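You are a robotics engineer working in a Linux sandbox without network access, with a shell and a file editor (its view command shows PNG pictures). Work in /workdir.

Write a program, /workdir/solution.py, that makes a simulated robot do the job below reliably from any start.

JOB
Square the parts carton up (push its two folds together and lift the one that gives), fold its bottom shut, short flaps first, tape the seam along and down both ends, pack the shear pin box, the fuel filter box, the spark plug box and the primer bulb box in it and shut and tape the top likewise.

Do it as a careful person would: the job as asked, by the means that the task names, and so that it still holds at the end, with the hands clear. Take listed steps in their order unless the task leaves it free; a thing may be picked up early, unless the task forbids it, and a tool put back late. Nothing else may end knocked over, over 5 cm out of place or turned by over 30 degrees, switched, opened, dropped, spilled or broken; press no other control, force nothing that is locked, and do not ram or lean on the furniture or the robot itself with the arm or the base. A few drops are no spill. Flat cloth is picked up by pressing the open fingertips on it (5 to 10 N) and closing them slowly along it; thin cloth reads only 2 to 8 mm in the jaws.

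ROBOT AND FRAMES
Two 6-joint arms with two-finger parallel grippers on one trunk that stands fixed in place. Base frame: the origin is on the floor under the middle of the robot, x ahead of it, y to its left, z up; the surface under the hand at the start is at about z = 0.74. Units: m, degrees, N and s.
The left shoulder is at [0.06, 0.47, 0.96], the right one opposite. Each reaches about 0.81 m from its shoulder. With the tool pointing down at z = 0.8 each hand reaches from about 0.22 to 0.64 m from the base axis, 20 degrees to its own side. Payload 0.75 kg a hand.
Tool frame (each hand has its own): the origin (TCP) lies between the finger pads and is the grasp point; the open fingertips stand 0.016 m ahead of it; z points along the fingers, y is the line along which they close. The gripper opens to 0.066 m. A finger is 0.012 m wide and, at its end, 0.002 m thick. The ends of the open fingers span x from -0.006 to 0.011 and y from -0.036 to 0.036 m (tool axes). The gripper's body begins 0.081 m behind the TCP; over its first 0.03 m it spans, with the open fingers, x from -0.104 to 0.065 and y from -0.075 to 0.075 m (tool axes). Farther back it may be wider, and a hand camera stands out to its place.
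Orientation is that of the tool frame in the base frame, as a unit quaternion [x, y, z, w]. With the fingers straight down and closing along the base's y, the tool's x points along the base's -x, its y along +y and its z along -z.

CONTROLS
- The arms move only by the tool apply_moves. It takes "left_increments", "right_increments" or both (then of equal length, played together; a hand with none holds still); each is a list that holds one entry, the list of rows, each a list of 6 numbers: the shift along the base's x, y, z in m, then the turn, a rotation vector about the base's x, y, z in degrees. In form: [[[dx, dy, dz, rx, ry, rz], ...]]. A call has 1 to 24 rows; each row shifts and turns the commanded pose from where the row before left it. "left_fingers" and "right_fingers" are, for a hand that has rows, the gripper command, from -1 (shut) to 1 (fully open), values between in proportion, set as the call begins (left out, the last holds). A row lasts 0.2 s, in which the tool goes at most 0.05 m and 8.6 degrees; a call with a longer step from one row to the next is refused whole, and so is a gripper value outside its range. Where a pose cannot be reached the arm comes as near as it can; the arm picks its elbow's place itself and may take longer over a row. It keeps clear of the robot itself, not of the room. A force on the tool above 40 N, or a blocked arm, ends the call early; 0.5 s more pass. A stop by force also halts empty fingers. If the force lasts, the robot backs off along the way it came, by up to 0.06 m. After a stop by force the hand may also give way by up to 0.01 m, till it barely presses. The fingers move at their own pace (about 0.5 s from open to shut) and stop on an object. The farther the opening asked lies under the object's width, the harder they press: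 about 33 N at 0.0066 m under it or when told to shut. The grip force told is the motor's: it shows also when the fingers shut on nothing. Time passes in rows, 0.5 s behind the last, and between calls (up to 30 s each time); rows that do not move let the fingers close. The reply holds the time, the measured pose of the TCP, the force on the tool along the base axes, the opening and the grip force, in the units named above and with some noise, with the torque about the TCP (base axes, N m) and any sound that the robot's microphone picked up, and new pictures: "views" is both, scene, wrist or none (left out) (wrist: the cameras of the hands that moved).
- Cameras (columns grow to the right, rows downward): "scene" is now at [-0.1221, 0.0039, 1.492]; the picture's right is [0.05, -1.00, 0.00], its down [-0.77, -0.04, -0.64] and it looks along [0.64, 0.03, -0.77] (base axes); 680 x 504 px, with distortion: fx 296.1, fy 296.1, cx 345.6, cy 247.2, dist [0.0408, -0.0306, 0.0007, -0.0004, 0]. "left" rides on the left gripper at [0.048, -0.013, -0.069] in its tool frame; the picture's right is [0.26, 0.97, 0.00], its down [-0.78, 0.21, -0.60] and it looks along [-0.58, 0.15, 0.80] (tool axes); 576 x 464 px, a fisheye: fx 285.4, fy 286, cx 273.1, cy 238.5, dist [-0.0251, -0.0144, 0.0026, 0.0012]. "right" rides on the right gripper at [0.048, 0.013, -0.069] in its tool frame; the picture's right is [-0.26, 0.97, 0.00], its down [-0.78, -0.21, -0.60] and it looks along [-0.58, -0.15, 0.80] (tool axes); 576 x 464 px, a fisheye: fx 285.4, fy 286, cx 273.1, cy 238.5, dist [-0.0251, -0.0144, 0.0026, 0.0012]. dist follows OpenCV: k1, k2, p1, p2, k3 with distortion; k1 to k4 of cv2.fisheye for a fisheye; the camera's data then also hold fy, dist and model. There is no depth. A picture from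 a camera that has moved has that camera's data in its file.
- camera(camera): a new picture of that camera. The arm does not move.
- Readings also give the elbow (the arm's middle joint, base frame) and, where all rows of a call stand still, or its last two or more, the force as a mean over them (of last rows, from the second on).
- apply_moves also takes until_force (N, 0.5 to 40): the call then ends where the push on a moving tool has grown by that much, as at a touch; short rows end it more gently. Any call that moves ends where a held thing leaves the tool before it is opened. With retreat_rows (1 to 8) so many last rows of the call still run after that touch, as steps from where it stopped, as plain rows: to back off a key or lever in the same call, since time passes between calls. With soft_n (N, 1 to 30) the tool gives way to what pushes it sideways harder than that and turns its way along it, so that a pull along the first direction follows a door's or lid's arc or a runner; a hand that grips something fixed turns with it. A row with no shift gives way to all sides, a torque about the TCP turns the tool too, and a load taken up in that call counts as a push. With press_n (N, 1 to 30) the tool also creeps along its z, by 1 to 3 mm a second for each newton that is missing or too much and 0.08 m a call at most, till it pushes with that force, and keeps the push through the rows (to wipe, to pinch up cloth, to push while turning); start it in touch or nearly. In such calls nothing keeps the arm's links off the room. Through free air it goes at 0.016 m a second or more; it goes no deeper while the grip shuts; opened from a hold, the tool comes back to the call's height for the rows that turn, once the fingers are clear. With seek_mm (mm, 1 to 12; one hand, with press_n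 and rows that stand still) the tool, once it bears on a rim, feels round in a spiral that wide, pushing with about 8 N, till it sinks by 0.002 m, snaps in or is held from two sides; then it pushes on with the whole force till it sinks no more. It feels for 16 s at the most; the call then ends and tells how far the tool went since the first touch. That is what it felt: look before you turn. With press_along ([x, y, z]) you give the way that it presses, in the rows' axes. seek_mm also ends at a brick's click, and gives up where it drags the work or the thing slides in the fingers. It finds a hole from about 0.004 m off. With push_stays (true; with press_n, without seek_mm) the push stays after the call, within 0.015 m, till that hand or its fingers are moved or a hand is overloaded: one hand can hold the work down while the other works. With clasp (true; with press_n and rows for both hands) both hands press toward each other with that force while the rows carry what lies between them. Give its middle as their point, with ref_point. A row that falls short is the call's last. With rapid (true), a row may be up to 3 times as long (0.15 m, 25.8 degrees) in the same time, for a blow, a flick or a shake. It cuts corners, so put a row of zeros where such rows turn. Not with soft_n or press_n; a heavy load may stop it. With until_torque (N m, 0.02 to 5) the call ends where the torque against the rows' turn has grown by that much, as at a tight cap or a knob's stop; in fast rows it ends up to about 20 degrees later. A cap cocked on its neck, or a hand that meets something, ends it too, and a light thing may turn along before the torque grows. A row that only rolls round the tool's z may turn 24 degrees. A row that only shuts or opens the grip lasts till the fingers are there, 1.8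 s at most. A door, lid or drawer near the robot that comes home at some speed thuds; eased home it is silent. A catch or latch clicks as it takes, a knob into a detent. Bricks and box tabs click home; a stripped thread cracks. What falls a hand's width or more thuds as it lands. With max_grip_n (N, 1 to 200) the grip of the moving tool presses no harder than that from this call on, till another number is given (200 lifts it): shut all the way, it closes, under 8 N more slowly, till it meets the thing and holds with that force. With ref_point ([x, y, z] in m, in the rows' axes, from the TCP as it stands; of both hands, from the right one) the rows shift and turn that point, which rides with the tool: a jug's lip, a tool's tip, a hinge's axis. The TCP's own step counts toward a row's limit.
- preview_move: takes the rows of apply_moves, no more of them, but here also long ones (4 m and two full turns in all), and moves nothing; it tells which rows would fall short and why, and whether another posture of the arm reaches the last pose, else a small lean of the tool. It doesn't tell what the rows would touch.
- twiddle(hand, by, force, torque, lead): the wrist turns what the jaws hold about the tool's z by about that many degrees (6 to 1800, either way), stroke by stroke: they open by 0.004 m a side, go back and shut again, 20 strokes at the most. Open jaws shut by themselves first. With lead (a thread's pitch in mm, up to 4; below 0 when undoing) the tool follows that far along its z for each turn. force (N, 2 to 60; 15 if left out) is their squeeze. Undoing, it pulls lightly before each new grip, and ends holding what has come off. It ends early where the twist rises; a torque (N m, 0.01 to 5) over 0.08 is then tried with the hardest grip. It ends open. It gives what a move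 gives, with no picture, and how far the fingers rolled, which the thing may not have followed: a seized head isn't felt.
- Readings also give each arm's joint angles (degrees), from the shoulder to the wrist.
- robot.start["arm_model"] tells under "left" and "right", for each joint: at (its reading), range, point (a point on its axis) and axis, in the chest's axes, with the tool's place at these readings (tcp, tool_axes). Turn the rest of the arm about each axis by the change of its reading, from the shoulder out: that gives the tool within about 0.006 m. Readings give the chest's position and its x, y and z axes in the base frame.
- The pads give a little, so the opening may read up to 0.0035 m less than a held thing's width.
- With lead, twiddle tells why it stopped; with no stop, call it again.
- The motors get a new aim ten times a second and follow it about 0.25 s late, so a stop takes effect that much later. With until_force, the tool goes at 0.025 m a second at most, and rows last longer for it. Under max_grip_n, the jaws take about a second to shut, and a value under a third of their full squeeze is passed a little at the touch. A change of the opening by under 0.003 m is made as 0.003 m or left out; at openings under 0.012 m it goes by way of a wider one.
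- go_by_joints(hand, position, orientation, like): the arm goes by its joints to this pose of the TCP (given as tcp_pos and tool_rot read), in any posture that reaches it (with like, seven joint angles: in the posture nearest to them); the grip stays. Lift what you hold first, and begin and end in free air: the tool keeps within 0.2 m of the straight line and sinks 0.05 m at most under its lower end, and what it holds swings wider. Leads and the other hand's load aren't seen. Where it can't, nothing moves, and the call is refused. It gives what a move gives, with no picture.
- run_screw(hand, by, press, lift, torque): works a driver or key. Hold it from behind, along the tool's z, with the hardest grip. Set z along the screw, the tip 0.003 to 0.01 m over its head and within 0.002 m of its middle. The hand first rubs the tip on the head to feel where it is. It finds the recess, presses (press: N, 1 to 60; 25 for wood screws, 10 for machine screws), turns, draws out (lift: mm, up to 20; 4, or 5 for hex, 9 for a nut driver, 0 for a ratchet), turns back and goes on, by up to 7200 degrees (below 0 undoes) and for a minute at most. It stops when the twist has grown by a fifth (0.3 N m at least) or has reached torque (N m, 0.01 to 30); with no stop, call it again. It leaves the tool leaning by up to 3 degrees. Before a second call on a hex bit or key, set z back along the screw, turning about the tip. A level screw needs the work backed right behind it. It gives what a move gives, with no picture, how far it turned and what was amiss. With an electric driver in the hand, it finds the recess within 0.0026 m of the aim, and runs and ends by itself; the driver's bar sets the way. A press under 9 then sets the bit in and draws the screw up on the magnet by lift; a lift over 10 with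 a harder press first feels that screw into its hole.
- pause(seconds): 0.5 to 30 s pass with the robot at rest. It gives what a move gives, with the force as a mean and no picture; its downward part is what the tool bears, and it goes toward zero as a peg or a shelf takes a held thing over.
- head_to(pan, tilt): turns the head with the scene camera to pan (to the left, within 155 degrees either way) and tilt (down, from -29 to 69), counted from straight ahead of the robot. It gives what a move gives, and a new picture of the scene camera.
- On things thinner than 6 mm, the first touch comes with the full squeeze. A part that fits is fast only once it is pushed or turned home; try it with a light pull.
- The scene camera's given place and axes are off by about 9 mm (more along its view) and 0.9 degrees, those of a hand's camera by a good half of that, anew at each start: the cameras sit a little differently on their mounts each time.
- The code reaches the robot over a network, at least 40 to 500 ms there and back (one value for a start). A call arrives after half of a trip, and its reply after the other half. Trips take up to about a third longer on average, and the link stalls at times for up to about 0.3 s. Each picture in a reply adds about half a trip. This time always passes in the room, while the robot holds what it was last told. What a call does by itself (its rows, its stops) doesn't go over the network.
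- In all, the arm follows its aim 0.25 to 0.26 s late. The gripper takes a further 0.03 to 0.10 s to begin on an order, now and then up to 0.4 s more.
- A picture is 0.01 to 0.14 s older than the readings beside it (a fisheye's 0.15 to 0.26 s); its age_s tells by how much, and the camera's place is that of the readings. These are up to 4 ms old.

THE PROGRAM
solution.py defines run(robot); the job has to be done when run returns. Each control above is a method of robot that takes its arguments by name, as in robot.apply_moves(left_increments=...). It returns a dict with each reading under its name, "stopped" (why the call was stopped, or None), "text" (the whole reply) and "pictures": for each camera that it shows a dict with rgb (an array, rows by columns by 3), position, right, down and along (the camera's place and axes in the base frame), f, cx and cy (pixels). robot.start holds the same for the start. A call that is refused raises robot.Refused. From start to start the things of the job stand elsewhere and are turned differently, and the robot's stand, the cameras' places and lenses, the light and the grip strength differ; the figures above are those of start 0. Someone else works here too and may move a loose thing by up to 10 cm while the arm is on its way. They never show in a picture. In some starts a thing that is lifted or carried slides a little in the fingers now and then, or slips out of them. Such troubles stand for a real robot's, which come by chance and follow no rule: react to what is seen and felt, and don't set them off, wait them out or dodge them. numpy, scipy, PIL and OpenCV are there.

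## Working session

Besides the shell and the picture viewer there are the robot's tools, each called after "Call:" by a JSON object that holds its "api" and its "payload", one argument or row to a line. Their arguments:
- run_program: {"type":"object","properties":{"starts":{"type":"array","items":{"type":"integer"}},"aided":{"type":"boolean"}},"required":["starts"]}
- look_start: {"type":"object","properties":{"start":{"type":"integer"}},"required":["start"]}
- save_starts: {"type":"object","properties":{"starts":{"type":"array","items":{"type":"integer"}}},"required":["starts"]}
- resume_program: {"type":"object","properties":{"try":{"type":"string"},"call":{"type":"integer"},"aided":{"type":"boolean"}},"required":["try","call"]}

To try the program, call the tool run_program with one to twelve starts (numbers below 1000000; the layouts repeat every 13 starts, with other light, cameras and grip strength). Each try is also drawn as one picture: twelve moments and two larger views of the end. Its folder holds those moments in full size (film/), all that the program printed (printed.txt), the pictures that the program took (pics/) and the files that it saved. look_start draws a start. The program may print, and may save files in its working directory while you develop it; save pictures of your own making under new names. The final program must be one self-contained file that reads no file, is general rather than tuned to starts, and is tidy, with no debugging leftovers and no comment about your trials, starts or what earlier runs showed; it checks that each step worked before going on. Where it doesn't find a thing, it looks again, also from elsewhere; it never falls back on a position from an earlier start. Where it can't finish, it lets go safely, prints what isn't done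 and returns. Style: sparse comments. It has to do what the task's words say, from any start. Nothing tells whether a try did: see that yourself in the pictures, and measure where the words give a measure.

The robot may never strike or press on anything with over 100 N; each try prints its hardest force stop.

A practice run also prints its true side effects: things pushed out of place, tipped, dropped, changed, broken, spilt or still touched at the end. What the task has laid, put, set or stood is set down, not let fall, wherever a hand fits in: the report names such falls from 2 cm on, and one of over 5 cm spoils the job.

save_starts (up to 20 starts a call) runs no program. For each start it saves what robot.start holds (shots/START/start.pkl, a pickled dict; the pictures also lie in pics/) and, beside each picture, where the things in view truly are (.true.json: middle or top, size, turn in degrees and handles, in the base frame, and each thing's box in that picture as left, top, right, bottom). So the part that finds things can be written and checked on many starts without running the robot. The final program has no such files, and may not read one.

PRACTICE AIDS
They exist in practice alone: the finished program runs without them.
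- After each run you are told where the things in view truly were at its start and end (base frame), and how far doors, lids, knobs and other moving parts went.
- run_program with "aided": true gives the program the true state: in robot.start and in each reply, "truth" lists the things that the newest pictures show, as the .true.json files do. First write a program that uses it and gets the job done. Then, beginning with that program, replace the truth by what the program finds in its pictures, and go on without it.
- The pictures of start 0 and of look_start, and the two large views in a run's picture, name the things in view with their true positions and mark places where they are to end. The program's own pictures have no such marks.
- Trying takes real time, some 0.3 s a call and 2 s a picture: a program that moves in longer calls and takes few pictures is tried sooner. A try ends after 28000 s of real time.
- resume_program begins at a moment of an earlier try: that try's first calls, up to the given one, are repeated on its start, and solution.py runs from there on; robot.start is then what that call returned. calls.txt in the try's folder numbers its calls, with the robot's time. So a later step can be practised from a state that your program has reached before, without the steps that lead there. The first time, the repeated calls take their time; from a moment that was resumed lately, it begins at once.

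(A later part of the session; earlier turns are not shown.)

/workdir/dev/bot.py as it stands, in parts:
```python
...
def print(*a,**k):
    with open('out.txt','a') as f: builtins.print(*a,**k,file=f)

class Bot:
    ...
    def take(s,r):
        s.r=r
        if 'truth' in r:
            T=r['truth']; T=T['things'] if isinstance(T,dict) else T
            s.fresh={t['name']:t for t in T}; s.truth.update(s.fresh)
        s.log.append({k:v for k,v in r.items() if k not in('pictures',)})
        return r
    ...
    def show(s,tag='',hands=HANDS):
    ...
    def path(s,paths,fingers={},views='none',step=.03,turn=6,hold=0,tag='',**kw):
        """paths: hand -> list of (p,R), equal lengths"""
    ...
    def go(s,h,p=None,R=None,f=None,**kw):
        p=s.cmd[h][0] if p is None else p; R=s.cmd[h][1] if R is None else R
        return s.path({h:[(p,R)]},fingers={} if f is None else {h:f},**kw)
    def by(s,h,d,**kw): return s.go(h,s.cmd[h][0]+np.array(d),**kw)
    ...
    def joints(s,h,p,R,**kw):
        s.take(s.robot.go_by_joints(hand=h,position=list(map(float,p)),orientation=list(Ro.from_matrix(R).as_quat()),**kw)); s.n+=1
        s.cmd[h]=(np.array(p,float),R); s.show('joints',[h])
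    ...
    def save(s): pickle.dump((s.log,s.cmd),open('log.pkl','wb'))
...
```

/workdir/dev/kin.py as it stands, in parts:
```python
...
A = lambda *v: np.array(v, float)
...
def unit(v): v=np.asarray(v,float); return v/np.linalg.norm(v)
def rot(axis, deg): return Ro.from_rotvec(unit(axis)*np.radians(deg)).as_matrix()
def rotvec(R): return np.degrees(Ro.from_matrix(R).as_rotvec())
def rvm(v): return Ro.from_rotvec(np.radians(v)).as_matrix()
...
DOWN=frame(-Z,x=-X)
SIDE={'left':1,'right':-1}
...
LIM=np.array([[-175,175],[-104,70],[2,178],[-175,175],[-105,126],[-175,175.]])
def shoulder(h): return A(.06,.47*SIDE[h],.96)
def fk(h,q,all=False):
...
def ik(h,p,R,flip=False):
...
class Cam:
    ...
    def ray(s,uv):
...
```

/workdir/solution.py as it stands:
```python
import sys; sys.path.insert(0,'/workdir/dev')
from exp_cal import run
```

```bash
cd /workdir; python3 - <<'EOF'
import sys,pickle; sys.path.insert(0,'dev')
from kin import *
from PIL import Image
shots,sc,truth,am=pickle.load(open('runs/006_start0/shots.pkl','rb'))
ims=[cv2.resize(p['rgb'],(240,193),interpolation=cv2.INTER_AREA) for h,r,p in shots[::2]][:24]
Image.fromarray(np.vstack([np.hstack(ims[i:i+6]) for i in range(0,24,6)])).save('tmp/a.png')
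EOF
grep -c STOP runs/006_start0/out.txt; grep -A1 '^\[' runs/006_start0/out.txt | grep ' p=' | cut -c1-150| head -24
```

```text
0
   l p=[0.2524 0.4189 1.0575] e=[ 2.4 -1.1  7.5] er=[-0.8 -0.3 -0.2] F=[5.8, -2.2, 3.9] w=0.066/0.0 q=[ 14 -31   0 119   1  91  14]
   l p=[0.3988 0.3314 0.9471] e=[-4.   3.7  4. ] er=[-0.1  2.1  0.2] F=[-5.8, 3.0, -0.2] w=0.066/0.0 q=[ 17   5   0 106  10  69 -70]
   l p=[0.3575 0.2576 0.9688] e=[-1.6  2.8  0.3] er=[-0.6  0.7 -0. ] F=[-5.1, 4.4, -3.3] w=0.066/0.1 q=[ 35   5   0 102   1  76   3]
   l p=[0.3283 0.0193 1.0402] e=[-0.5  1.3  0.1] er=[0.4 1.6 0. ] F=[-4.4, 8.6, -3.6] w=0.066/0.0 q=[ 63  23   0  63 -10  79 -32]
   l p=[0.5104 0.2285 1.0067] e=[-0.4  2.3  0.1] er=[-0.2  1.9 -0. ] F=[-15.1, 8.3, -5.7] w=0.066/0.1 q=[ 28  35   0  49   1  98 -66]
   l p=[0.4225 0.0199 1.0512] e=[ 0.2  2.9 -3.2] er=[ 0.7  1.9 -0.6] F=[-10.5, 13.4, -6.3] w=0.066/0.0 q=[ 51  35   0  42   1  84 -36]
   l p=[0.3174 0.2656 1.028 ] e=[ 1.9 -3.2 -1.3] er=[0.9 2.3 0.2] F=[6.0, -5.1, 3.0] w=0.066/0.1 q=[ 37  -5   0 102   2  84 -84]
   l p=[0.3316 0.1896 1.0518] e=[-0.1  1.9  3. ] er=[0.1 1.7 0.2] F=[-5.2, 7.1, -5.2] w=0.066/0.0 q=[ 46   7   0  83   0  92 -48]
   l p=[0.4843 0.1844 1.0513] e=[-3.9 -0.1  1.7] er=[ 0.1  0.7 -0.2] F=[-8.7, 5.2, -3.7] w=0.066/0.1 q=[34 15  0 74  1 68 42]
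   l p=[0.4235 0.2778 1.0317] e=[ 2.7 -0.1 -4.5] er=[-0.3  1.3  0. ] F=[6.9, -3.1, 1.4] w=0.066/0.1 q=[26  0  0 97  4 67  7]
   l p=[ 0.3052 -0.0065  0.9658] e=[-1.1  2.   0.4] er=[-0.1  0.8 -0.1] F=[-5.9, 13.1, -4.3] w=0.066/0.0 q=[64 33  0 61 -4 80 22]
   l p=[0.4426 0.1277 0.9237] e=[-2.9  2.5 -8.6] er=[ 0.6  0.8 -0.3] F=[4.3, -4.7, -0.8] w=0.066/0.1 q=[42 33  0 68  0 77 44]
   l p=[0.4003 0.2535 0.9645] e=[-1.2  0.2 -2.7] er=[-0.1  1.6 -0.2] F=[8.3, -4.4, 0.1] w=0.066/0.1 q=[ 24   4   0 107  21  59 -13]
   l p=[0.3244 0.0808 0.9594] e=[-0.7  4.2  2.3] er=[1.4 1.7 0.3] F=[-4.7, 9.3, -2.8] w=0.066/0.2 q=[  53   17    0   87    8   67 -100]
   l p=[0.4315 0.21   0.9965] e=[ 1.4 -2.1 -6.9] er=[2.1 2.1 0.5] F=[7.3, -6.0, -0.2] w=0.066/0.2 q=[  36   12    0   88   -2   70 -156]
   l p=[0.3286 0.3439 1.0457] e=[ 0.3 -0.8  4.4] er=[ 0.6  2.3 -0.9] F=[6.0, -2.5, 3.4] w=0.066/0.0 q=[  20  -28    0  123   10   60 -104]
   l p=[0.52   0.0227 1.0549] e=[ 0.2  4.7 -0.9] er=[1.8 1.5 0.4] F=[-13.7, 12.4, -7.7] w=0.066/0.1 q=[  41   40    0   38   13   68 -139]
   l p=[0.365  0.2431 0.9212] e=[-2.   0.7 -3. ] er=[ 1.5  2.6 -0.7] F=[8.3, -5.6, 0.3] w=0.066/0.0 q=[  35    4    0  113    3   54 -108]
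   l p=[0.3086 0.0042 1.011 ] e=[-2.   4.1  1.1] er=[1.8 1.6 0.1] F=[-3.8, 9.2, -2.3] w=0.066/0.1 q=[ 68  14   0  88 -22  49 -75]
   l p=[0.2985 0.3343 1.0104] e=[0.4 1.  4. ] er=[ 1.5  1.2 -0.3] F=[7.3, -2.3, 0.2] w=0.066/0.2 q=[  2 -25   0 134  44  67 152]
   l p=[ 0.2893 -0.0139  1.0299] e=[1.2 2.  1.9] er=[2.1 0.5 0.4] F=[-5.9, 13.9, -4.4] w=0.066/0.0 q=[  65   38    0   39   -1   99 -155]
   l p=[0.316  0.1301 0.9382] e=[-1.   0.5 -4.8] er=[ 1.6  2.4 -0.9] F=[7.0, -8.2, 0.7] w=0.066/0.3 q=[ 50   8   0 105   9  54 -76]
   l p=[ 0.2895 -0.0172  0.9507] e=[-1.5  4.1  0. ] er=[2.2 1.1 0.9] F=[-3.2, 9.6, 0.7] w=0.066/0.0 q=[  68   19    0   92  -14   38 -141]
   l p=[0.3077 0.0614 0.9268] e=[-0.6 -0.7 -8.2] er=[ 1.8  1.6 -0.7] F=[5.7, -8.9, -0.6] w=0.066/0.1 q=[ 58  18   0  92   1  56 -70]
```

View /workdir/tmp/a.png

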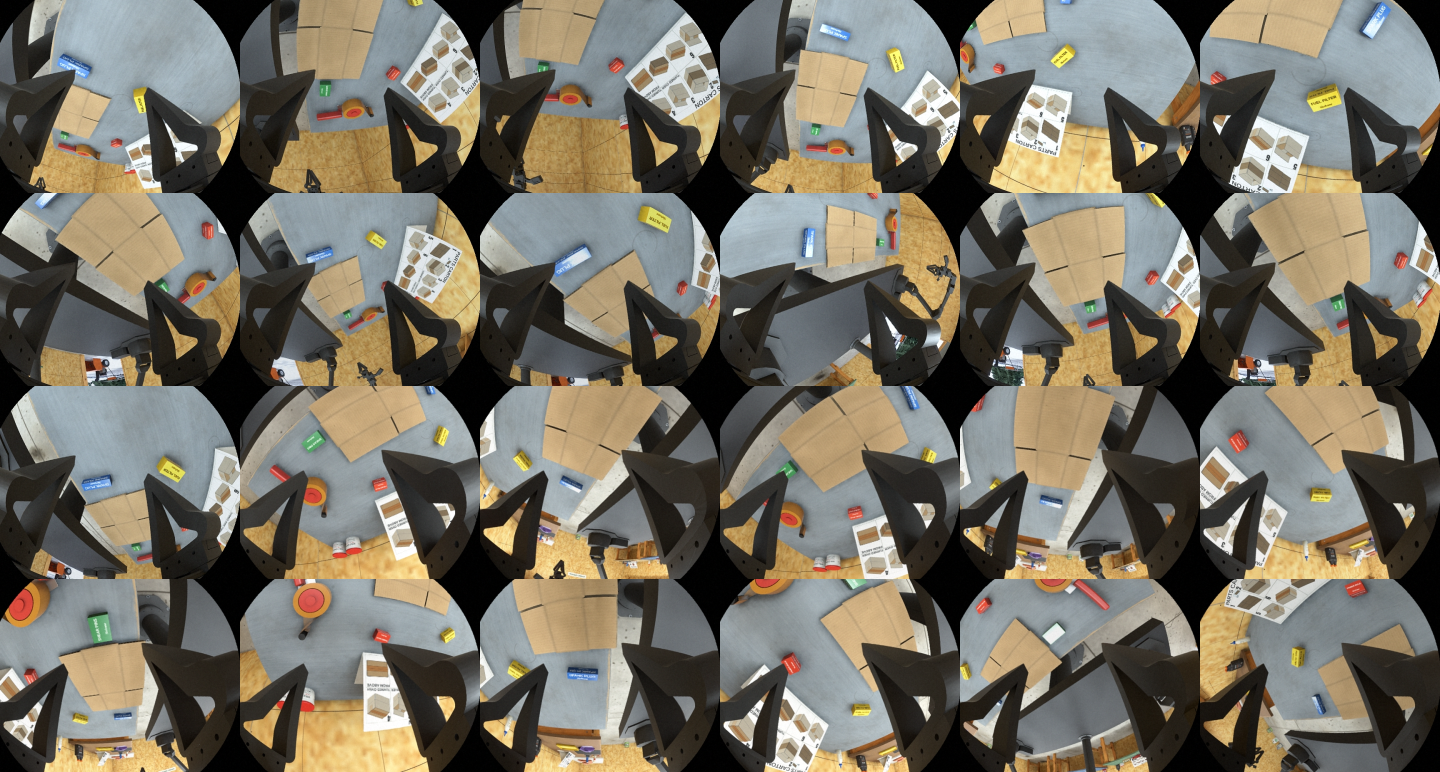

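```bash
cd /workdir/dev; cat > ba.py <<'EOF'
import pickle,sys
from kin import *
def skew(v):
    S=np.zeros(v.shape[:-1]+(3,3)); S[...,0,1]=-v[...,2];S[...,0,2]=v[...,1];S[...,1,0]=v[...,2];S[...,1,2]=-v[...,0];S[...,2,0]=-v[...,1];S[...,2,1]=v[...,0]; return S
def fingermask(ims):
    m=np.max([cv2.GaussianBlur(i.max(2),(0,0),1) for i in ims],0); med=np.median([i.max(2) for i in ims],0)
    return cv2.erode(((med>85)&(m>130)).astype(np.uint8),np.ones((9,9)))
def feats(cams,masks):
    sift=cv2.SIFT_create(1500,contrastThreshold=.02,enable_precise_upscale=True); F=[]
    for c,m in zip(cams,masks):
        k,d=sift.detectAndCompute(cv2.cvtColor(c.rgb,cv2.COLOR_RGB2GRAY),m)
        d=np.sqrt(d/d.sum(1,keepdims=True)); uv=np.array([a.pt for a in k]); sz=np.array([a.size for a in k])
        ok=sz<12
        F.append((uv[ok],d[ok],c.ray(uv[ok])@c.R))
    return F
def match(cams,F,tol):
    E=[]
    for i in range(len(cams)):
        for j in range(i):
            S=F[i][1]@F[j][1].T; a=S.argmax(1); ii=np.arange(len(a)); top=np.partition(S,-2,1)[:,-2:]
            d=np.sqrt(np.maximum(2-2*top,0)); ok=(S.argmax(0)[a]==ii)&(d[:,1]<.75*d[:,0])
            ii,a=ii[ok],a[ok]
            r1=F[i][2][ii]@cams[i].R.T; r2=F[j][2][a]@cams[j].R.T; t=unit(cams[j].p-cams[i].p)
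            n=np.cross(t,r1); e=np.abs((n*r2).sum(1))/np.maximum(np.linalg.norm(n,axis=1),.2)
            ok=e<tol
            if tol>.02 and ok.sum()>12:
                b1,b2=F[i][2][ii],F[j][2][a]
                _,m=cv2.findEssentialMat((b1[:,:2]/b1[:,2:])[ok],(b2[:,:2]/b2[:,2:])[ok],np.eye(3),cv2.RANSAC,.999,.005)
                if m is None: continue
                ok[np.flatnonzero(ok)[m[:,0]==0]]=False
            if ok.sum()>12: E+=[((i,x),(j,y)) for x,y in zip(ii[ok],a[ok])]
    par={}
    def find(a):
        while par.setdefault(a,a)!=a: par[a]=par[par[a]]; a=par[a]
        return a
    for a,b in E: par[find(a)]=find(b)
    T={}
    for a in list(par): T.setdefault(find(a),[]).append(a)
    T=[t for t in T.values() if len(t)>=3 and len({a[0] for a in t})==len(t)]
    ci=np.array([a[0] for t in T for a in t]); pi=np.array([k for k,t in enumerate(T) for a in t]); B=np.array([F[a[0]][2][a[1]] for t in T for a in t])
    return ci,pi,B
def solve(cams,P0,R0,ci,pi,B,it=25,sp=.02,sr=.08):
    n=len(cams); m=pi.max()+1; P=np.array([c.p for c in cams]); R=np.array([c.R for c in cams])
    r=np.einsum('nij,nj->ni',R[ci],B); M=np.eye(3)-r[:,:,None]*r[:,None]
    H=np.zeros((m,3,3)); g=np.zeros((m,3)); np.add.at(H,pi,M); np.add.at(g,pi,np.einsum('nij,nj->ni',M,P[ci]))
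    Xp=np.linalg.solve(H+1e-9*np.eye(3),g[...,None])[...,0]
    for k in range(it):
        r=np.einsum('nij,nj->ni',R[ci],B); d=Xp[pi]-P[ci]; L=np.linalg.norm(d,axis=1); u=d/L[:,None]
        e=u-r; en=np.linalg.norm(e,axis=1); sc=max(.002,.03*.7**k); w=1/(1+(en/sc)**2)/.002**2*(L>.1)
        Jx=(np.eye(3)-u[:,:,None]*u[:,None])/L[:,None,None]; Jc=np.concatenate([-Jx,skew(r)],2)
        V=np.zeros((m,3,3)); gx=np.zeros((m,3)); np.add.at(V,pi,w[:,None,None]*Jx.transpose(0,2,1)@Jx); np.add.at(gx,pi,w[:,None]*np.einsum('nij,ni->nj',Jx,e))
        V+=np.eye(3)*30
        U=np.zeros((n,6,6)); gc=np.zeros((n,6)); np.add.at(U,ci,w[:,None,None]*Jc.transpose(0,2,1)@Jc); np.add.at(gc,ci,w[:,None]*np.einsum('nij,ni->nj',Jc,e))
        W=np.zeros((n,6,m,3)); W[ci,:,pi,:]=w[:,None,None]*Jc.transpose(0,2,1)@Jx
        Vi=np.linalg.inv(V); WV=np.einsum('nimj,mjk->nimk',W,Vi).reshape(6*n,-1); W=W.reshape(6*n,-1)
        pw=np.r_[[1/sp**2]*3,[1/sr**2]*3]; pe=np.c_[P-P0,Ro.from_matrix(R@R0.transpose(0,2,1)).as_rotvec()]
        S=-WV@W.T
        for i in range(n): S[6*i:6*i+6,6*i:6*i+6]+=U[i]+np.diag(pw)
        dc=-np.linalg.solve(S,(gc+pw*pe).ravel()-WV@gx.ravel()); dx=-np.einsum('mij,mj->mi',Vi,gx+(W.T@dc).reshape(m,3)); dc=dc.reshape(n,6)
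        P+=dc[:,:3]; R=Ro.from_rotvec(dc[:,3:]).as_matrix()@R; Xp+=dx
    for c,p,r in zip(cams,P,R): c.p,c.R=p,r
    print('median px',np.median(en)*285,'inl',(en<.004).sum(),len(en),np.bincount(ci[en<.004],minlength=n))
    return Xp,np.bincount(ci[en<.004],minlength=n)
if __name__=='__main__':
    shots,sc,truth,am=pickle.load(open(sys.argv[1]+'/shots.pkl','rb'))
    cams=[Cam(p) for h,r,p in shots]
    for c in cams: c.R=Ro.from_matrix(c.R).as_matrix()
    P0=np.array([c.p for c in cams]); R0=np.array([c.R for c in cams])
    M={h:fingermask([p['rgb'] for k,r,p in shots if k==h]) for h in SIDE}
    cv2.imwrite('../tmp/mask.png',np.hstack(list(M.values()))*255)
    F=feats(cams,[M[h] for h,r,p in shots])
    for tol in (.15,.006):
        ci,pi,B=match(cams,F,tol); Xp,cnt=solve(cams,P0,R0,ci,pi,B)
    pickle.dump(([(c.p,c.R) for c in cams],Xp,cnt),open(sys.argv[1]+'/ba.pkl','wb'))
    for c,p,r,(h,rd,_) in list(zip(cams,P0,R0,shots))[::3]: print(h,((c.p-p)*1e3).round(1),rotvec(c.R@r.T).round(2))
EOF
time python3 ba.py ../runs/006_start0; python3 ba.py ../runs/006_start13 | head -4
```

```text
median px 0.2676988891328824 inl 8929 9899 [208  97 332 223 287 160 260 126 138 131  80 171 127  39 279 187  68 194 200  33 161  66 142 139  77 228 128 192 267 186 149 237 225 231 188 201 199 107  68
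 187 214 108 156 315  49 187 282 158 247  98 186 211]
median px 0.2534888936840419 inl 9674 10416 [218 110 344 231 299 171 276 143 147 135  94 186 133  44 302 192  76 206 207  37 169  76 157 140  88 240 144 202 294 202 158 262 245 269 201 216 219 125  75
 206 223 117 171 338  54 198 310 173 277 112 210 252]
left [  6.9 -39.8   6.5] [-1.23 -2.4   1.56]
left [-11.1 -29.    0.3] [-1.86 -2.36  0.84]
left [  8.4 -22.9  -5.9] [-2.41 -1.62  0.9 ]
left [8.5 1.8 7. ] [-2.89 -0.01  0.89]
left [  5.2 -12.6   8.5] [-2.98 -1.06  1.41]
left [-20.1  -3.8   1.8] [-3.57 -0.84  0.81]
left [ 14.8 -34.1   5.1] [-1.38 -1.41  2.04]
left [ 5.4  3.1 11.6] [-4.19  0.61  0.29]
left [ -1.1 -40.7   5. ] [-1.79 -2.9   1.  ]
right [12.8 13.   1.2] [0.51 2.1  0.76]
right [18.6  4.7 -2.4] [1.85 3.27 1.46]
right [-14.8  26.6   2.1] [2.97 0.76 0.52]
right [-4.3 49.3  3.1] [ 2.69  0.73 -0.17]
right [-11.   16.3   2.2] [1.69 2.3  1.7 ]
right [-13.2  31.4  -0.6] [2.59 1.82 1.2 ]
right [ -1.1 -12.1 -10.9] [0.55 0.85 0.07]
right [-16.7   4.5 -11.4] [0.69 1.73 1.36]
right [-0.8 25.   3.7] [ 3.34 -3.36 -2.51]
median px 0.25525099159594833 inl 9775 10905 [228 189 391 249 369 217 298 191 164 198 143 262 174  82 344 204 114 241 234  48 251  78 196 149 136 294 118 175 228 209 135 251 172 210 176 200 184 128  93
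 172 188  82 175 240  38 158 215 156 178 103 148 199]
median px 0.2444786192646811 inl 10686 11505 [241 205 418 260 400 235 317 207 184 218 161 293 189  87 371 221 129 255 250  60 268  81 205 159 148 310 136 188 257 223 150 277 198 241 200 217 198 145 107
 188 196  90 179 279  40 169 250 167 199 110 177 233]
real	0m12.380s
user	0m22.440s
sys	0m0.295s
```

```bash
cd /workdir/dev; cat > fit1.py <<'EOF'
import pickle,sys
from kin import *
from scipy.optimize import least_squares
def axes(h,q):
    s=SIDE[h]; R=rot(Z,-s*q[0]); R3=R@rot(Y,q[1]+q[2]-90); R4=R3@rot(X,-s*q[3]); p,R6,E,W=fk(h,q,True)
    return np.array([-s*Z,R[:,1],R[:,1],-s*R3[:,0],R4[:,1],-s*R6[:,2]]),np.array([shoulder(h)]*2+[E,W,W,W]),p,R6,E,W
def torque(h,q):
    ax,pt,p,R,E,W=axes(h,q); S=shoulder(h)
    ms=[(.8,S+(E-S)*.7,1),(.35,E+(W-E)*.4,2),(.4,E+(W-E)*.8,3),(.25,W+R[:,2]*.04,4),(.55,W+R[:,2]*.1-R[:,0]*.01,5)]
    return np.array([sum(np.dot(ax[j],np.cross(c-pt[j],-Z*9.81*m)) for m,c,k in ms if k>=j) for j in range(6)])
def load(d):
    shots,sc,truth,am=pickle.load(open(d+'/shots.pkl','rb')); C,Xp,cnt=pickle.load(open(d+'/ba.pkl','rb')); D=[]
    for (h,r,pic),(p,R) in zip(shots,C):
        tp=np.array(r[h+'_tcp_pos']); tR=Ro.from_quat(r[h+'_tool_rot']).as_matrix(); c=Cam(pic); c.R=Ro.from_matrix(c.R).as_matrix()
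        q=np.delete(r[h+'_joint angles'],2); D.append(dict(h=h,q=q,cp=tR.T@(c.p-tp),cR=tR.T@c.R,p=p,R=R,tau=torque(h,q),p0=c.p,R0=c.R))
    return D
if __name__=='__main__':
  for d in sys.argv[1:]:
    D=load(d)
    for mode in (0,1,2):
        def res(x,raw=False):
            G=rvm(x[:3]); out=[]
            for k in D:
                y=x[7:].reshape(2,-1)[int(k['h']=='right')]
                q=k['q']+y[:6]+(mode>0)*y[12:18]*k['tau']+(mode>1)*y[18:24]*np.tanh(k['tau']/.05)
                p,R=fk(k['h'],q); p2=p+R@(k['cp']+y[6:9]*1e-3); R2=R@rvm(y[9:12])@k['cR']
                c=A(.4,0,.9); out.append(np.r_[(c+G@(k['p']-c)*(1+x[6]/100)+x[3:6]*1e-3-p2)*1e3,rotvec(G@k['R']@R2.T)*4])
            if raw: return np.array(out)
            y=x[7:].reshape(2,-1)
            return np.r_[np.ravel(out),(y/np.r_[[5]*6,[4]*3,[.5]*3,[2]*6,[1]*6]).ravel()]
        s=least_squares(res,np.zeros(7+48),loss='soft_l1',f_scale=2,max_nfev=12); o=res(s.x,True)
        print(d,mode,'rms mm',np.sqrt((o[:,:3]**2).mean(0)).round(1),'deg',(np.sqrt((o[:,3:]**2).mean(0))/4).round(2),'gauge',s.x[:7].round(1))
        for y in s.x[7:].reshape(2,-1): print('   off',y[:6].round(2),'cam',y[6:12].round(1),'k',y[12:18].round(2),'b',y[18:].round(2))
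EOF
time python3 fit1.py ../runs/006_start0 ../runs/006_start13
```

```text
../runs/006_start0 0 rms mm [0.8 0.6 0.7] deg [0.09 0.12 0.1 ] gauge [  0.2   0.1   0.6   3.9  -4.5 -10.9  12.5]
   off [ 0.19 -0.37 -0.77  1.03 -1.58  1.67] cam [ 3.6  1.6 -7.9 -0.3  0.4 -0.1] k [-0. -0. -0. -0. -0.  0.] b [-0. -0.  0.  0.  0.  0.]
   off [-1.88 -0.69 -0.15  3.63  1.08 -2.94] cam [-5.8  8.3 -1.   0.2  0.3 -0.7] k [0. 0. 0. 0. 0. 0.] b [0. 0. 0. 0. 0. 0.]
../runs/006_start0 1 rms mm [0.8 0.6 0.7] deg [0.09 0.11 0.09] gauge [  0.2   0.1   0.6   4.1  -4.4 -11.   12.6]
   off [ 0.19 -0.35 -0.57  1.01 -1.6   1.71] cam [ 3.6  1.6 -8.  -0.3  0.4 -0.1] k [ 0.   -0.   -0.05  0.04 -0.12  0.24] b [-0.  0.  0.  0. -0. -0.]
   off [-1.87 -0.69 -0.43  3.55  1.02 -3.51] cam [-6.   8.7 -1.2  0.2  0.3 -0.2] k [ 0.    0.    0.09 -0.73 -0.32 -0.19] b [0. 0. 0. 0. 0. 0.]
../runs/006_start0 2 rms mm [0.8 0.6 0.7] deg [0.08 0.11 0.09] gauge [  0.2   0.1   0.6   4.2  -4.4 -11.   12.6]
   off [ 0.19 -0.33 -0.61  1.01 -1.6   1.71] cam [ 3.6  1.6 -8.  -0.3  0.4 -0.1] k [ 0.   -0.   -0.04 -0.09 -0.35  0.01] b [-0.   -0.01 -0.02  0.02  0.05  0.06]
   off [-1.87 -0.66 -0.41  3.55  1.02 -3.51] cam [-6.1  8.7 -1.2  0.1  0.3 -0.2] k [ 0.    0.    0.08 -0.81 -0.37 -0.  ] b [ 0.   -0.03 -0.02  0.02  0.01 -0.04]
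../runs/006_start13 0 rms mm [0.7 0.7 0.7] deg [0.12 0.1  0.09] gauge [ 0.2  0.1  0.7  6.  -5.1 -8.9 10.7]
   off [ 0.27 -0.42 -0.77  1.01 -1.54  1.21] cam [-0.2  3.4 -7.5  0.1 -0.4 -0. ] k [ 0. -0.  0. -0. -0.  0.] b [ 0. -0. -0. -0. -0.  0.]
   off [-2.05 -0.64 -0.25  3.6   1.07 -3.73] cam [-7.  -2.2  3.1  0.3  0.6 -0. ] k [0. 0. 0. 0. 0. 0.] b [0. 0. 0. 0. 0. 0.]
../runs/006_start13 1 rms mm [0.7 0.6 0.6] deg [0.11 0.09 0.09] gauge [ 0.2  0.   0.6  5.7 -5.3 -8.  10.7]
   off [ 0.34 -0.62 -0.74  0.97 -1.52  1.25] cam [-0.3  3.4 -7.4  0.1 -0.4 -0. ] k [ 0.    0.01 -0.01  0.01  0.04  0.23] b [ 0. -0.  0.  0.  0.  0.]
   off [-1.98 -1.   -0.49  3.45  1.03 -3.64] cam [-6.9 -2.1  2.4  0.3  0.6 -0. ] k [-0.    0.03  0.09 -0.76 -0.16  0.43] b [0. 0. 0. 0. 0. 0.]
../runs/006_start13 2 rms mm [0.7 0.6 0.6] deg [0.11 0.09 0.08] gauge [ 0.2  0.   0.6  5.8 -5.3 -7.9 10.7]
   off [ 0.33 -0.59 -0.72  0.96 -1.52  1.26] cam [-0.3  3.4 -7.4  0.1 -0.4 -0. ] k [-0.    0.01 -0.01 -0.34 -0.03  0.01] b [-0.   -0.02 -0.03  0.06  0.02  0.06]
   off [-1.98 -0.95 -0.44  3.44  1.03 -3.63] cam [-6.9 -2.1  2.5  0.3  0.6 -0. ] k [-0.    0.03  0.08 -1.1  -0.16 -0.  ] b [-0.   -0.04 -0.02  0.07  0.    0.1 ]
real	0m21.812s
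user	0m28.628s
sys	0m0.080s
```

```bash
cd /workdir/dev; cat > fit2.py <<'EOF'
import re
from fit1 import *
for d in sys.argv[1:]:
    shots=pickle.load(open(d+'/shots.pkl','rb'))[0]
    L=open(d+'/out.txt').read().split('\n'); ev=[]
    for l in L:
        m=re.match(r'\s+([lr]) p=\[(.*?)\] e=\[(.*?)\] er=\[(.*?)\]',l)
        if m: ev.append((m[1],*[np.array(m[i].split(),float) for i in (2,3,4)]))
    for h in SIDE:
        E=[e for e in ev if e[0]==h[0]][1:27]; S=[s[1] for s in shots if s[0]==h]; rows=[]; prev=None
        for (_,p,e,er),r in zip(E,S):
            R=Ro.from_quat(r[h+'_tool_rot']).as_matrix(); q=np.delete(r[h+'_joint angles'],2)
            qc=ik(h,p-e*1e-3,rvm(er).T@R)
            if prev is not None: rows.append((q-qc,torque(h,q),np.clip((qc-prev)/3,-1,1),q))
            prev=qc
        e,t,s,q=map(np.array,zip(*rows))
        for j in range(6):
            M=np.c_[np.ones(len(e)),t[:,j],s[:,j],s[:,j]*np.abs(t[:,j])]; 
            if j==0: M=M[:,[0,2]]
            c=np.linalg.lstsq(M,e[:,j],rcond=None)[0]
            print(h,j,'const,tau,fric,fric*tau',c.round(3),'sd',e[:,j].std().round(2),'->',(e[:,j]-M@c).std().round(2),'tau',t[:,j].min().round(2),t[:,j].max().round(2))
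EOF
python3 fit2.py ../runs/006_start0 ../runs/006_start13
```

```text
left 0 const,tau,fric,fric*tau [-0.292 -0.105] sd 0.36 -> 0.34 tau 0.0 0.0
left 1 const,tau,fric,fric*tau [-1.356  0.358 -2.173  0.205] sd 0.89 -> 0.65 tau 2.09 8.86
left 2 const,tau,fric,fric*tau [-1.182 -0.12  -0.783  0.211] sd 1.25 -> 1.25 tau 3.39 3.99
left 3 const,tau,fric,fric*tau [ 0.809  2.196  0.559 -6.927] sd 0.88 -> 0.58 tau -0.38 0.13
left 4 const,tau,fric,fric*tau [ 2.     2.214  0.06  -1.179] sd 1.32 -> 1.27 tau -0.07 0.32
left 5 const,tau,fric,fric*tau [ -0.487 -13.677  -0.47   15.203] sd 0.97 -> 0.89 tau -0.03 0.02
right 0 const,tau,fric,fric*tau [-0.036 -0.225] sd 0.39 -> 0.33 tau 0.0 0.0
right 1 const,tau,fric,fric*tau [-3.467  0.67  -2.652  0.22 ] sd 1.44 -> 1.04 tau 3.77 9.18
right 2 const,tau,fric,fric*tau [-19.341   4.581  22.857  -5.971] sd 2.25 -> 1.87 tau 2.86 4.04
right 3 const,tau,fric,fric*tau [ 0.479 -2.563 -0.118 -7.029] sd 1.1 -> 0.77 tau -0.4 0.09
right 4 const,tau,fric,fric*tau [ 1.611  2.721  0.337 -0.793] sd 1.64 -> 1.57 tau -0.31 0.39
right 5 const,tau,fric,fric*tau [ 0.029 -5.182  0.047 17.345] sd 1.01 -> 0.96 tau -0.03 0.03
left 0 const,tau,fric,fric*tau [-0.205 -0.174] sd 0.35 -> 0.31 tau 0.0 0.0
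left 1 const,tau,fric,fric*tau [-1.275  0.356 -2.179  0.2  ] sd 0.9 -> 0.64 tau 2.11 8.88
left 2 const,tau,fric,fric*tau [-3.115  0.376  0.365 -0.106] sd 1.17 -> 1.17 tau 3.39 3.99
left 3 const,tau,fric,fric*tau [ 0.731  1.989  0.461 -6.182] sd 0.81 -> 0.54 tau -0.38 0.13
left 4 const,tau,fric,fric*tau [ 2.089  1.232 -0.087 -0.139] sd 1.17 -> 1.15 tau -0.07 0.32
left 5 const,tau,fric,fric*tau [ -0.353 -12.168  -0.431  16.404] sd 0.9 -> 0.83 tau -0.03 0.02
right 0 const,tau,fric,fric*tau [-0.076 -0.194] sd 0.4 -> 0.36 tau 0.0 0.0
right 1 const,tau,fric,fric*tau [-2.98   0.599 -3.214  0.313] sd 1.37 -> 0.98 tau 3.8 9.2
right 2 const,tau,fric,fric*tau [-17.27    4.082  19.574  -5.093] sd 2.19 -> 1.92 tau 2.86 4.04
right 3 const,tau,fric,fric*tau [ 0.57  -4.348  0.087 -9.756] sd 1.2 -> 0.88 tau -0.4 0.09
right 4 const,tau,fric,fric*tau [ 1.221  3.207  0.179 -0.601] sd 1.74 -> 1.66 tau -0.31 0.39
right 5 const,tau,fric,fric*tau [-0.11  -2.474  0.182 13.039] sd 1.07 -> 1.01 tau -0.03 0.03
```

```bash
cd /workdir/dev; cat > fit2.py <<'EOF'
import re
from fit1 import *
for d in sys.argv[1:]:
    shots=pickle.load(open(d+'/shots.pkl','rb'))[0]
    L=open(d+'/out.txt').read().split('\n'); ev=[]
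    for l in L:
        m=re.match(r'\s+([lr]) p=\[(.*?)\] e=\[(.*?)\] er=\[(.*?)\]',l)
        if m: ev.append((m[1],*[np.array(m[i].split(),float) for i in (2,3,4)]))
    for h in SIDE:
        E=[e for e in ev if e[0]==h[0]][1:27]; S=[s[1] for s in shots if s[0]==h]
        tq=np.array([torque(h,np.delete(r[h+'_joint angles'],2)) for r in S])[1:]
        def f(x,show=False):
            rows=[]; prev=None
            for (_,p,e,er),r in zip(E,S):
                R=Ro.from_quat(r[h+'_tool_rot']).as_matrix(); q=np.delete(r[h+'_joint angles'],2)
                qc=ik(h,p-e*1e-3+x[:3]*1e-3,rvm(er).T@R@rvm(x[3:]))
                if prev is not None: rows.append((q-qc,np.clip((qc-prev)/3,-1,1),q))
                prev=qc
            e,s,q=map(np.array,zip(*rows)); out=[]; t=tq
            for j in range(6):
                M=np.c_[t[:,j],s[:,j]]
                c=np.linalg.lstsq(M,e[:,j],rcond=1e-4)[0]; out.append(e[:,j]-M@c)
                if show: print('  ',j,'tau,fric',c.round(3),'sd',e[:,j].std().round(2),'->',(e[:,j]-M@c).std().round(2))
            return np.ravel(out)
        s=least_squares(f,np.zeros(6),diff_step=1e-2,x_scale=1); print(h,s.x.round(2)); f(s.x,True)
EOF
python3 fit2.py ../runs/006_start0; cd ..; cat > dev/e1.py <<'EOF'
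from bot import *
def run(robot):
    b=Bot(robot); b.show()
    r=robot.preview_move(right_increments=[[[0,0,0,0,0,0]]]); print(r)
    for i in range(3): b.by('right',[0,0,0])
    for d in ([0,0,.05],[0,0,0],[0,0,0],[0,0,-.05],[0,0,0],[0,0,0],[0,0,.05],[0,0,-.05],[0,-.1,0],[0,.1,0],[.1,0,0],[-.1,0,0],[0,0,.002],[0,0,.002],[0,0,.002],[0,0,.002],[0,0,.002]): b.by('right',d,tag=str(d))
    for i in range(4): b.take(robot.pause(seconds=3)); b.show('pause',['right'])
    for a in (Z*90,-Z*90,Y*-40,Y*40): b.go('right',R=rvm(a)@b.cmd['right'][1],tag=str(a),hold=2)
    r=robot.preview_move(right_increments=[[[0.5,0,0,0,0,0]]]); print(r)
EOF
sed -i 's/exp_cal/e1/' solution.py
```

```text
left [-1.62  1.16  9.78  0.89 -0.68  0.09]
   0 tau,fric [ 0.    -0.165] sd 0.23 -> 0.15
   1 tau,fric [ 0.238 -0.944] sd 0.69 -> 0.28
   2 tau,fric [-0.047 -0.238] sd 0.39 -> 0.32
   3 tau,fric [ 1.08  -0.052] sd 0.22 -> 0.16
   4 tau,fric [ 1.281 -0.2  ] sd 0.41 -> 0.3
   5 tau,fric [ 1.555 -0.184] sd 0.3 -> 0.23
right [-2.19  0.24  9.04 -0.96 -0.51 -0.08]
   0 tau,fric [ 0.    -0.175] sd 0.22 -> 0.15
   1 tau,fric [ 0.215 -1.094] sd 0.95 -> 0.2
   2 tau,fric [ 0.008 -0.366] sd 0.39 -> 0.12
   3 tau,fric [ 0.607 -0.083] sd 0.25 -> 0.21
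   4 tau,fric [ 0.234 -0.197] sd 0.24 -> 0.14
   5 tau,fric [ 4.528 -0.14 ] sd 0.27 -> 0.22
```

Call:
{"api": "run_program", "payload": {
  "starts": [0]
}}

```text
start 0: the program ran to its end; ended at 48 s after 30 calls; force stops 0; side effects: none; picture: runs/007_start0/film.png
truly, at the start (base frame, m): shear pin box middle [0.334, -0.263, 0.752], turned -90.0 degrees; parts carton inside top [0.304, 0.028, 0.813], turned -89.0 degrees; fuel filter box middle [0.548, 0.179, 0.758], turned 134.0 degrees; spark plug box middle [0.325, 0.206, 0.753], turned 172.0 degrees; primer bulb box middle [0.612, -0.16, 0.756], turned -104.0 degrees; parts carton back wall middle [0.348, -0.111, 0.751], turned to 178.0 degrees (shut 90.0, open 0.0); parts carton back bottom flap middle [0.264, -0.112, 0.751], turned to 0.0 degrees (shut 90.0, open 0.0); parts carton back top flap middle [0.431, -0.11, 0.751], turned to 0.0 degrees (shut 90.0, open 0.0); parts carton left wall middle [0.346, 0.059, 0.748], turned to 2.0 degrees (shut 90.0, open 0.0); parts carton left bottom flap middle [0.266, 0.058, 0.748], turned to 0.0 degrees (shut 90.0, open 0.0); parts carton front bottom flap middle [0.262, 0.028, 0.742], turned to 0.0 degrees (shut 90.0, open 0.0); parts carton front top flap middle [0.43, 0.03, 0.742], turned to 0.0 degrees (shut 90.0, open 0.0); parts carton left top flap middle [0.426, 0.06, 0.748], turned to 0.0 degrees (shut 90.0, open 0.0); red tape gun middle [0.445, -0.406, 0.769], turned 10.0 degrees
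truly, at the end (base frame, m): shear pin box middle [0.334, -0.263, 0.752], turned -90.0 degrees; parts carton inside top [0.304, 0.028, 0.813], turned -89.0 degrees; fuel filter box middle [0.548, 0.179, 0.758], turned 134.0 degrees; spark plug box middle [0.325, 0.206, 0.753], turned 172.0 degrees; primer bulb box middle [0.612, -0.16, 0.756], turned -104.0 degrees; parts carton back wall middle [0.348, -0.111, 0.751], turned to 178.0 degrees (shut 90.0, open 0.0); parts carton back bottom flap middle [0.264, -0.112, 0.751], turned to 0.0 degrees (shut 90.0, open 0.0); parts carton back top flap middle [0.431, -0.11, 0.751], turned to 0.0 degrees (shut 90.0, open 0.0); parts carton left wall middle [0.346, 0.059, 0.748], turned to 2.0 degrees (shut 90.0, open 0.0); parts carton left bottom flap middle [0.266, 0.058, 0.748], turned to 0.0 degrees (shut 90.0, open 0.0); parts carton left top flap middle [0.426, 0.06, 0.748], turned to 0.0 degrees (shut 90.0, open 0.0); parts carton front bottom flap middle [0.262, 0.028, 0.742], turned to 0.0 degrees (shut 90.0, open 0.0); parts carton front top flap middle [0.43, 0.03, 0.742], turned to 0.0 degrees (shut 90.0, open 0.0); red tape gun middle [0.445, -0.406, 0.769], turned 10.0 degrees
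truly, parts that move: parts carton back wall turns from 90 (shut) to 0 (open) degrees: 178 at the start, 178 to 178 on the way, 178 at the end; parts carton back bottom flap turns from 90 (shut) to 0 (open) degrees: 0 at the start, 0 to 0 on the way, 0 at the end; parts carton back top flap turns from 90 (shut) to 0 (open) degrees: 0 at the start, 0 to 0 on the way, 0 at the end; parts carton left wall turns from 90 (shut) to 0 (open) degrees: 2 at the start, 2 to 2 on the way, 2 at the end; parts carton left bottom flap turns from 90 (shut) to 0 (open) degrees: 0 at the start, 0 to 0 on the way, 0 at the end; parts carton front bottom flap turns from 90 (shut) to 0 (open) degrees: 0 at the start, 0 to 0 on the way, 0 at the end; parts carton front top flap turns from 90 (shut) to 0 (open) degrees: 0 at the start, 0 to 0 on the way, 0 at the end; parts carton left top flap turns from 90 (shut) to 0 (open) degrees: 0 at the start, 0 to 0 on the way, 0 at the end
```

```bash
cd /workdir; cat $(ls -d runs/*/ | tail -1)out.txt | paste -sd' ' | sed 's/ \[\([0-9]*\)\] /\n[\1] /g; s/w=[^ ]* q=\[[^]]*\]//g; s/  */ /g' | cut -c1-900
```

```text
[0] t=0.0 l p=[0.327 0.1376 1.0327] e=[0. 0. 0.] er=[0. 0. 0.] F=[-0.3, 0.0, 0.1] r p=[ 0.3358 -0.1121 0.9963] e=[0. 0. 0.] er=[0. 0. 0.] F=[0.7, -0.6, 0.0] {'stopped': None, 'text': 'every row is in reach', 'every row is in reach': '', 'pictures': {}}
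[1] t=0.9 r p=[ 0.3359 -0.1122 0.9962] e=[ 0.1 -0.1 -0.1] er=[-0.1 -0. 0. ] F=[1.7, 2.7, 2.2] 
[2] t=1.8 r p=[ 0.3358 -0.1122 0.9961] e=[ 0. -0.1 -0.2] er=[-0.1 -0. 0. ] F=[2.9, 2.8, 1.6] 
[3] t=2.6 r p=[ 0.3358 -0.1122 0.9961] e=[ 0. -0.1 -0.2] er=[-0.1 -0. 0. ] F=[2.9, 2.3, 1.9] 
[4] [0, 0, 0.05] t=3.7 r p=[ 0.3358 -0.1116 1.0425] e=[ 0. 0.5 -3.8] er=[-0.2 0.1 0. ] F=[-4.8, -5.0, -4.1] 
[5] [0, 0, 0] t=4.5 r p=[ 0.336 -0.1114 1.0437] e=[ 0.2 0.7 -2.6] er=[-0.1 0.1 -0. ] F=[-3.7, -4.9, -5.2] 
[6] [0, 0, 0] t=5.3 r p=[ 0.336 -0.1114 1.0439] e=[ 0.2 0.7 -2.4] er=[-0.1 0.1 -0. ] F=[-3.9, -3.8, -4.0] 
[7] [0, 0, -0.05] t=6.4 r p=[ 0.3361 -0.1117 0.9978] e=[0.3 0.4 1.5] er=[0. 0. 0.] F=[3.2, 5.2, 2.6] 
[8] [0, 0, 0] t=7.2 r p=[ 0.3358 -0.112 0.9963] e=[0. 0.1 0. ] er=[0. 0. 0.] F=[4.1, 4.1, 3.1] 
[9] [0, 0, 0] t=8.1 r p=[ 0.3358 -0.1121 0.9961] e=[ 0. 0. -0.2] er=[0. 0. 0.] F=[4.0, 4.6, 2.6] 
[10] [0, 0, 0.05] t=9.1 r p=[ 0.3363 -0.1112 1.0425] e=[ 0.5 0.9 -3.8] er=[-0.1 0.1 -0. ] F=[-5.9, -6.2, -5.9] 
[11] [0, 0, -0.05] t=10.1 r p=[ 0.3365 -0.1119 0.9979] e=[0.7 0.2 1.6] er=[0. 0. 0.] F=[3.5, 4.7, 3.1] 
[12] [0, -0.1, 0] t=11.6 r p=[ 0.3356 -0.2099 0.9927] e=[-0.2 2.2 -3.6] er=[-0.7 0.7 -0. ] F=[7.5, 6.6, 2.3] 
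[13] [0, 0.1, 0] t=13.0 r p=[ 0.3336 -0.1145 0.9997] e=[-2.2 -2.4 3.4] er=[ 0.3 -0.3 0. ] F=[-6.4, -8.1, -3.4] 
[14] [0.1, 0, 0] t=14.5 r p=[ 0.4335 -0.1132 1.0003] e=[-2.3 -1.1 4. ] er=[ 0.2 -0.3 -0.1] F=[-10.1, -9.7, -4.4] 
[15] [-0.1, 0, 0] t=15.9 r p=[ 0.3369 -0.1121 0.9883] e=[ 1.1 0. -8. ] er=[-1. 0.8 -0. ] F=[8.4, 10.0, 2.9] 
[16] [0, 0, 0.002] t=16.8 r p=[ 0.3358 -0.1122 0.9876] e=[ 0. -0.1 -10.7] er=[-1. 0.8 -0. ] F=[5.1, 5.2, -1.6] 
[17] [0, 0, 0.002] t=17.6 r p=[ 0.3355 -0.1126 0.9881] e=[ -0.3 -0.5 -12.2] er=[-1.1 0.9 -0. ] F=[0.5, 0.1, -5.1] 
[18] [0, 0, 0.002] t=18.4 r p=[ 0.3355 -0.1122 0.991 ] e=[ -0.3 -0.1 -11.3] er=[-1.1 0.9 -0. ] F=[-1.0, -0.7, -4.5] 
[19] [0, 0, 0.002] t=19.3 r p=[ 0.3355 -0.1121 0.9928] e=[ -0.3 0. -11.5] er=[-1.1 0.8 -0. ] F=[-1.0, -0.9, -5.0] 
[20] [0, 0, 0.002] t=20.1 r p=[ 0.3359 -0.112 0.9953] e=[ 0.1 0.1 -11. ] er=[-1.1 0.8 -0. ] F=[-0.2, -1.9, -4.2] 
[20] pause t=23.7 r p=[ 0.3361 -0.1115 0.9969] e=[ 0.3 0.6 -9.4] er=[-0.9 0.7 -0. ] F=[1.2, 0.6, -3.9] 
[20] pause t=27.4 r p=[ 0.336 -0.1115 0.998 ] e=[ 0.2 0.6 -8.3] er=[-0.8 0.6 -0. ] F=[0.9, 0.6, -3.0] 
[20] pause t=31.0 r p=[ 0.3364 -0.1113 0.9991] e=[ 0.6 0.8 -7.2] er=[-0.7 0.5 -0. ] F=[1.8, 1.8, -1.1] 
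[20] pause t=34.7 r p=[ 0.3363 -0.1117 0.9998] e=[ 0.5 0.4 -6.5] er=[-0.7 0.5 -0. ] F=[2.0, 2.3, -1.2] 
[21] [ 0. 0. 90.] t=38.7 r p=[ 0.3353 -0.1114 1.0034] e=[-0.5 0.7 -2.9] er=[-0.7 1.7 -0.3] F=[1.8, 2.5, 0.7] 
[22] [ -0. -0. -90.] t=42.8 r p=[ 0.3364 -0.1112 1.0005] e=[ 0.6 0.9 -5.8] er=[-0.5 0.6 0.1] F=[1.9, 2.6, -1.6] 
[23] [ -0. -40. -0.] t=45.2 r p=[ 0.3363 -0.1114 0.9988] e=[ 0.5 0.7 -7.5] er=[-1.1 0.5 0.4] F=[3.7, 9.7, 0.6] 
[24] [ 0. 40. 0.] t=47.6 r p=[ 0.3348 -0.1136 1.0094] e=[-1. -1.5 3.1] er=[ 0.1 -0.6 0. ] F=[-7.4, -8.7, -3.9] {'stopped': None, 'text': 'right hand would fall short: row 1 (row 1: the arm is stretched; short by 0.357 m and 0.0 degrees; no clear posture reaches the last pose from here)', 'right hand would fall short': 'row 1 (row 1: the arm is stretched; short by 0.357 m and 0.0 degrees; no clear posture reaches the last pose from here)', 'pictures': {}}
```

```bash
cd /workdir; cat > dev/e2.py <<'EOF'
from bot import *
def run(robot):
    b=Bot(robot); rng=np.random.default_rng(2); data=[]
    b.go('left',A(.25,.42,1.05),DOWN)
    h='right'; s=-1
    def rec(tag): data.append((tag,b.cmd[h],{k:v for k,v in b.r.items() if k!='pictures'}))
    b.joints(h,A(.35,-.3,1.05),DOWN); rec('j'); n=0
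    def jgo(q):
        q0=ik(h,*b.cmd[h]); N=int(np.abs(q-q0).max()/5)+1
        P=[fk(h,q0+(q-q0)*t) for t in np.linspace(0,1,N+1)[1:]]
        if min(a[0][2] for a in P)<.93 or max(a[0][0] for a in P)>.56 or max(a[0][1] for a in P)>.1: return False
        b.path({h:P},step=.05,turn=8.5,hold=4); rec('m'); return True
    while n<60:
        p=A(rng.uniform(.28,.52),s*rng.uniform(-.1,.45),rng.uniform(.94,1.15))
        R=rot(Z,-s*rng.uniform(0,120))@rot(Y,-rng.uniform(-10,90))@DOWN@rot(Z,rng.uniform(-120,120))
        q=ik(h,p,R)
        if q is None or (q<LIM[:,0]+8).any() or (q>LIM[:,1]-8).any() or q[4]<15 or q[2]<25 or abs(q[3])>120 or (p-R[:,2]*.1)[2]<1.02: continue
        n+=jgo(q)
    jgo(ik(h,A(.5,-.25,1.0),DOWN))
    R=rot(Z,27)@DOWN
    b.go(h,A(.5,-.25,.80),R,f=-1)
    for z in np.arange(.78,.715,-.006): b.go(h,A(.5,-.25,z),hold=3); rec('z')
    for i in range(6): b.by(h,R[:,1]*.006,hold=3); rec('y')
    for i in range(6): b.by(h,-R[:,1]*.006,hold=3); rec('y')
    for i in range(5): b.by(h,R[:,0]*.006,hold=3); rec('x')
    b.by(h,Z*.1)
    pickle.dump(data,open('data.pkl','wb'))
EOF
sed -i 's/e1/e2/' solution.py
cat > dev/fit3.py <<'EOF'
from fit1 import *
D=pickle.load(open(sys.argv[1]+'/data.pkl','rb')); h='right'; rows=[]; prev=None
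for tag,c,r in D:
    q=np.delete(r[h+'_joint angles'],2); qc=ik(h,*c); ax,pt,p,R,E,W=axes(h,q)
    tau=np.einsum('ij,ij->i',ax,np.cross(p-pt,r[h+'_force'])+r[h+'_wrist_torque'])
    if tag=='m': rows.append((q-qc,torque(h,q),np.clip((qc-prev)/3,-1,1),tau,q))
    else: print(tag,c[0],((p-c[0])*1e3).round(1),(q-qc).round(1),r[h+'_force'],tau.round(1),r['stopped'] or '')
    prev=qc
e,t,s,tau,q=map(np.array,zip(*rows))
for j in range(6):
    M=np.c_[np.ones(len(e)),t[:,j],s[:,j],s[:,j]*np.abs(t[:,j])]; c=np.linalg.lstsq(M,e[:,j],rcond=1e-3)[0]
    print(j,'const,tau,fric,fric*tau',c.round(3),'sd',e[:,j].std().round(2),'->',(e[:,j]-M@c).std().round(2),'tau',t[:,j].min().round(2),t[:,j].max().round(2))
    M=np.c_[np.ones(len(e)),t[:,j],tau[:,j]]; c=np.linalg.lstsq(M,e[:,j],rcond=1e-3)[0]
    print('   const,tau,felt',c.round(3),(e[:,j]-M@c).std().round(2))
EOF
```

```text
(no output)
```

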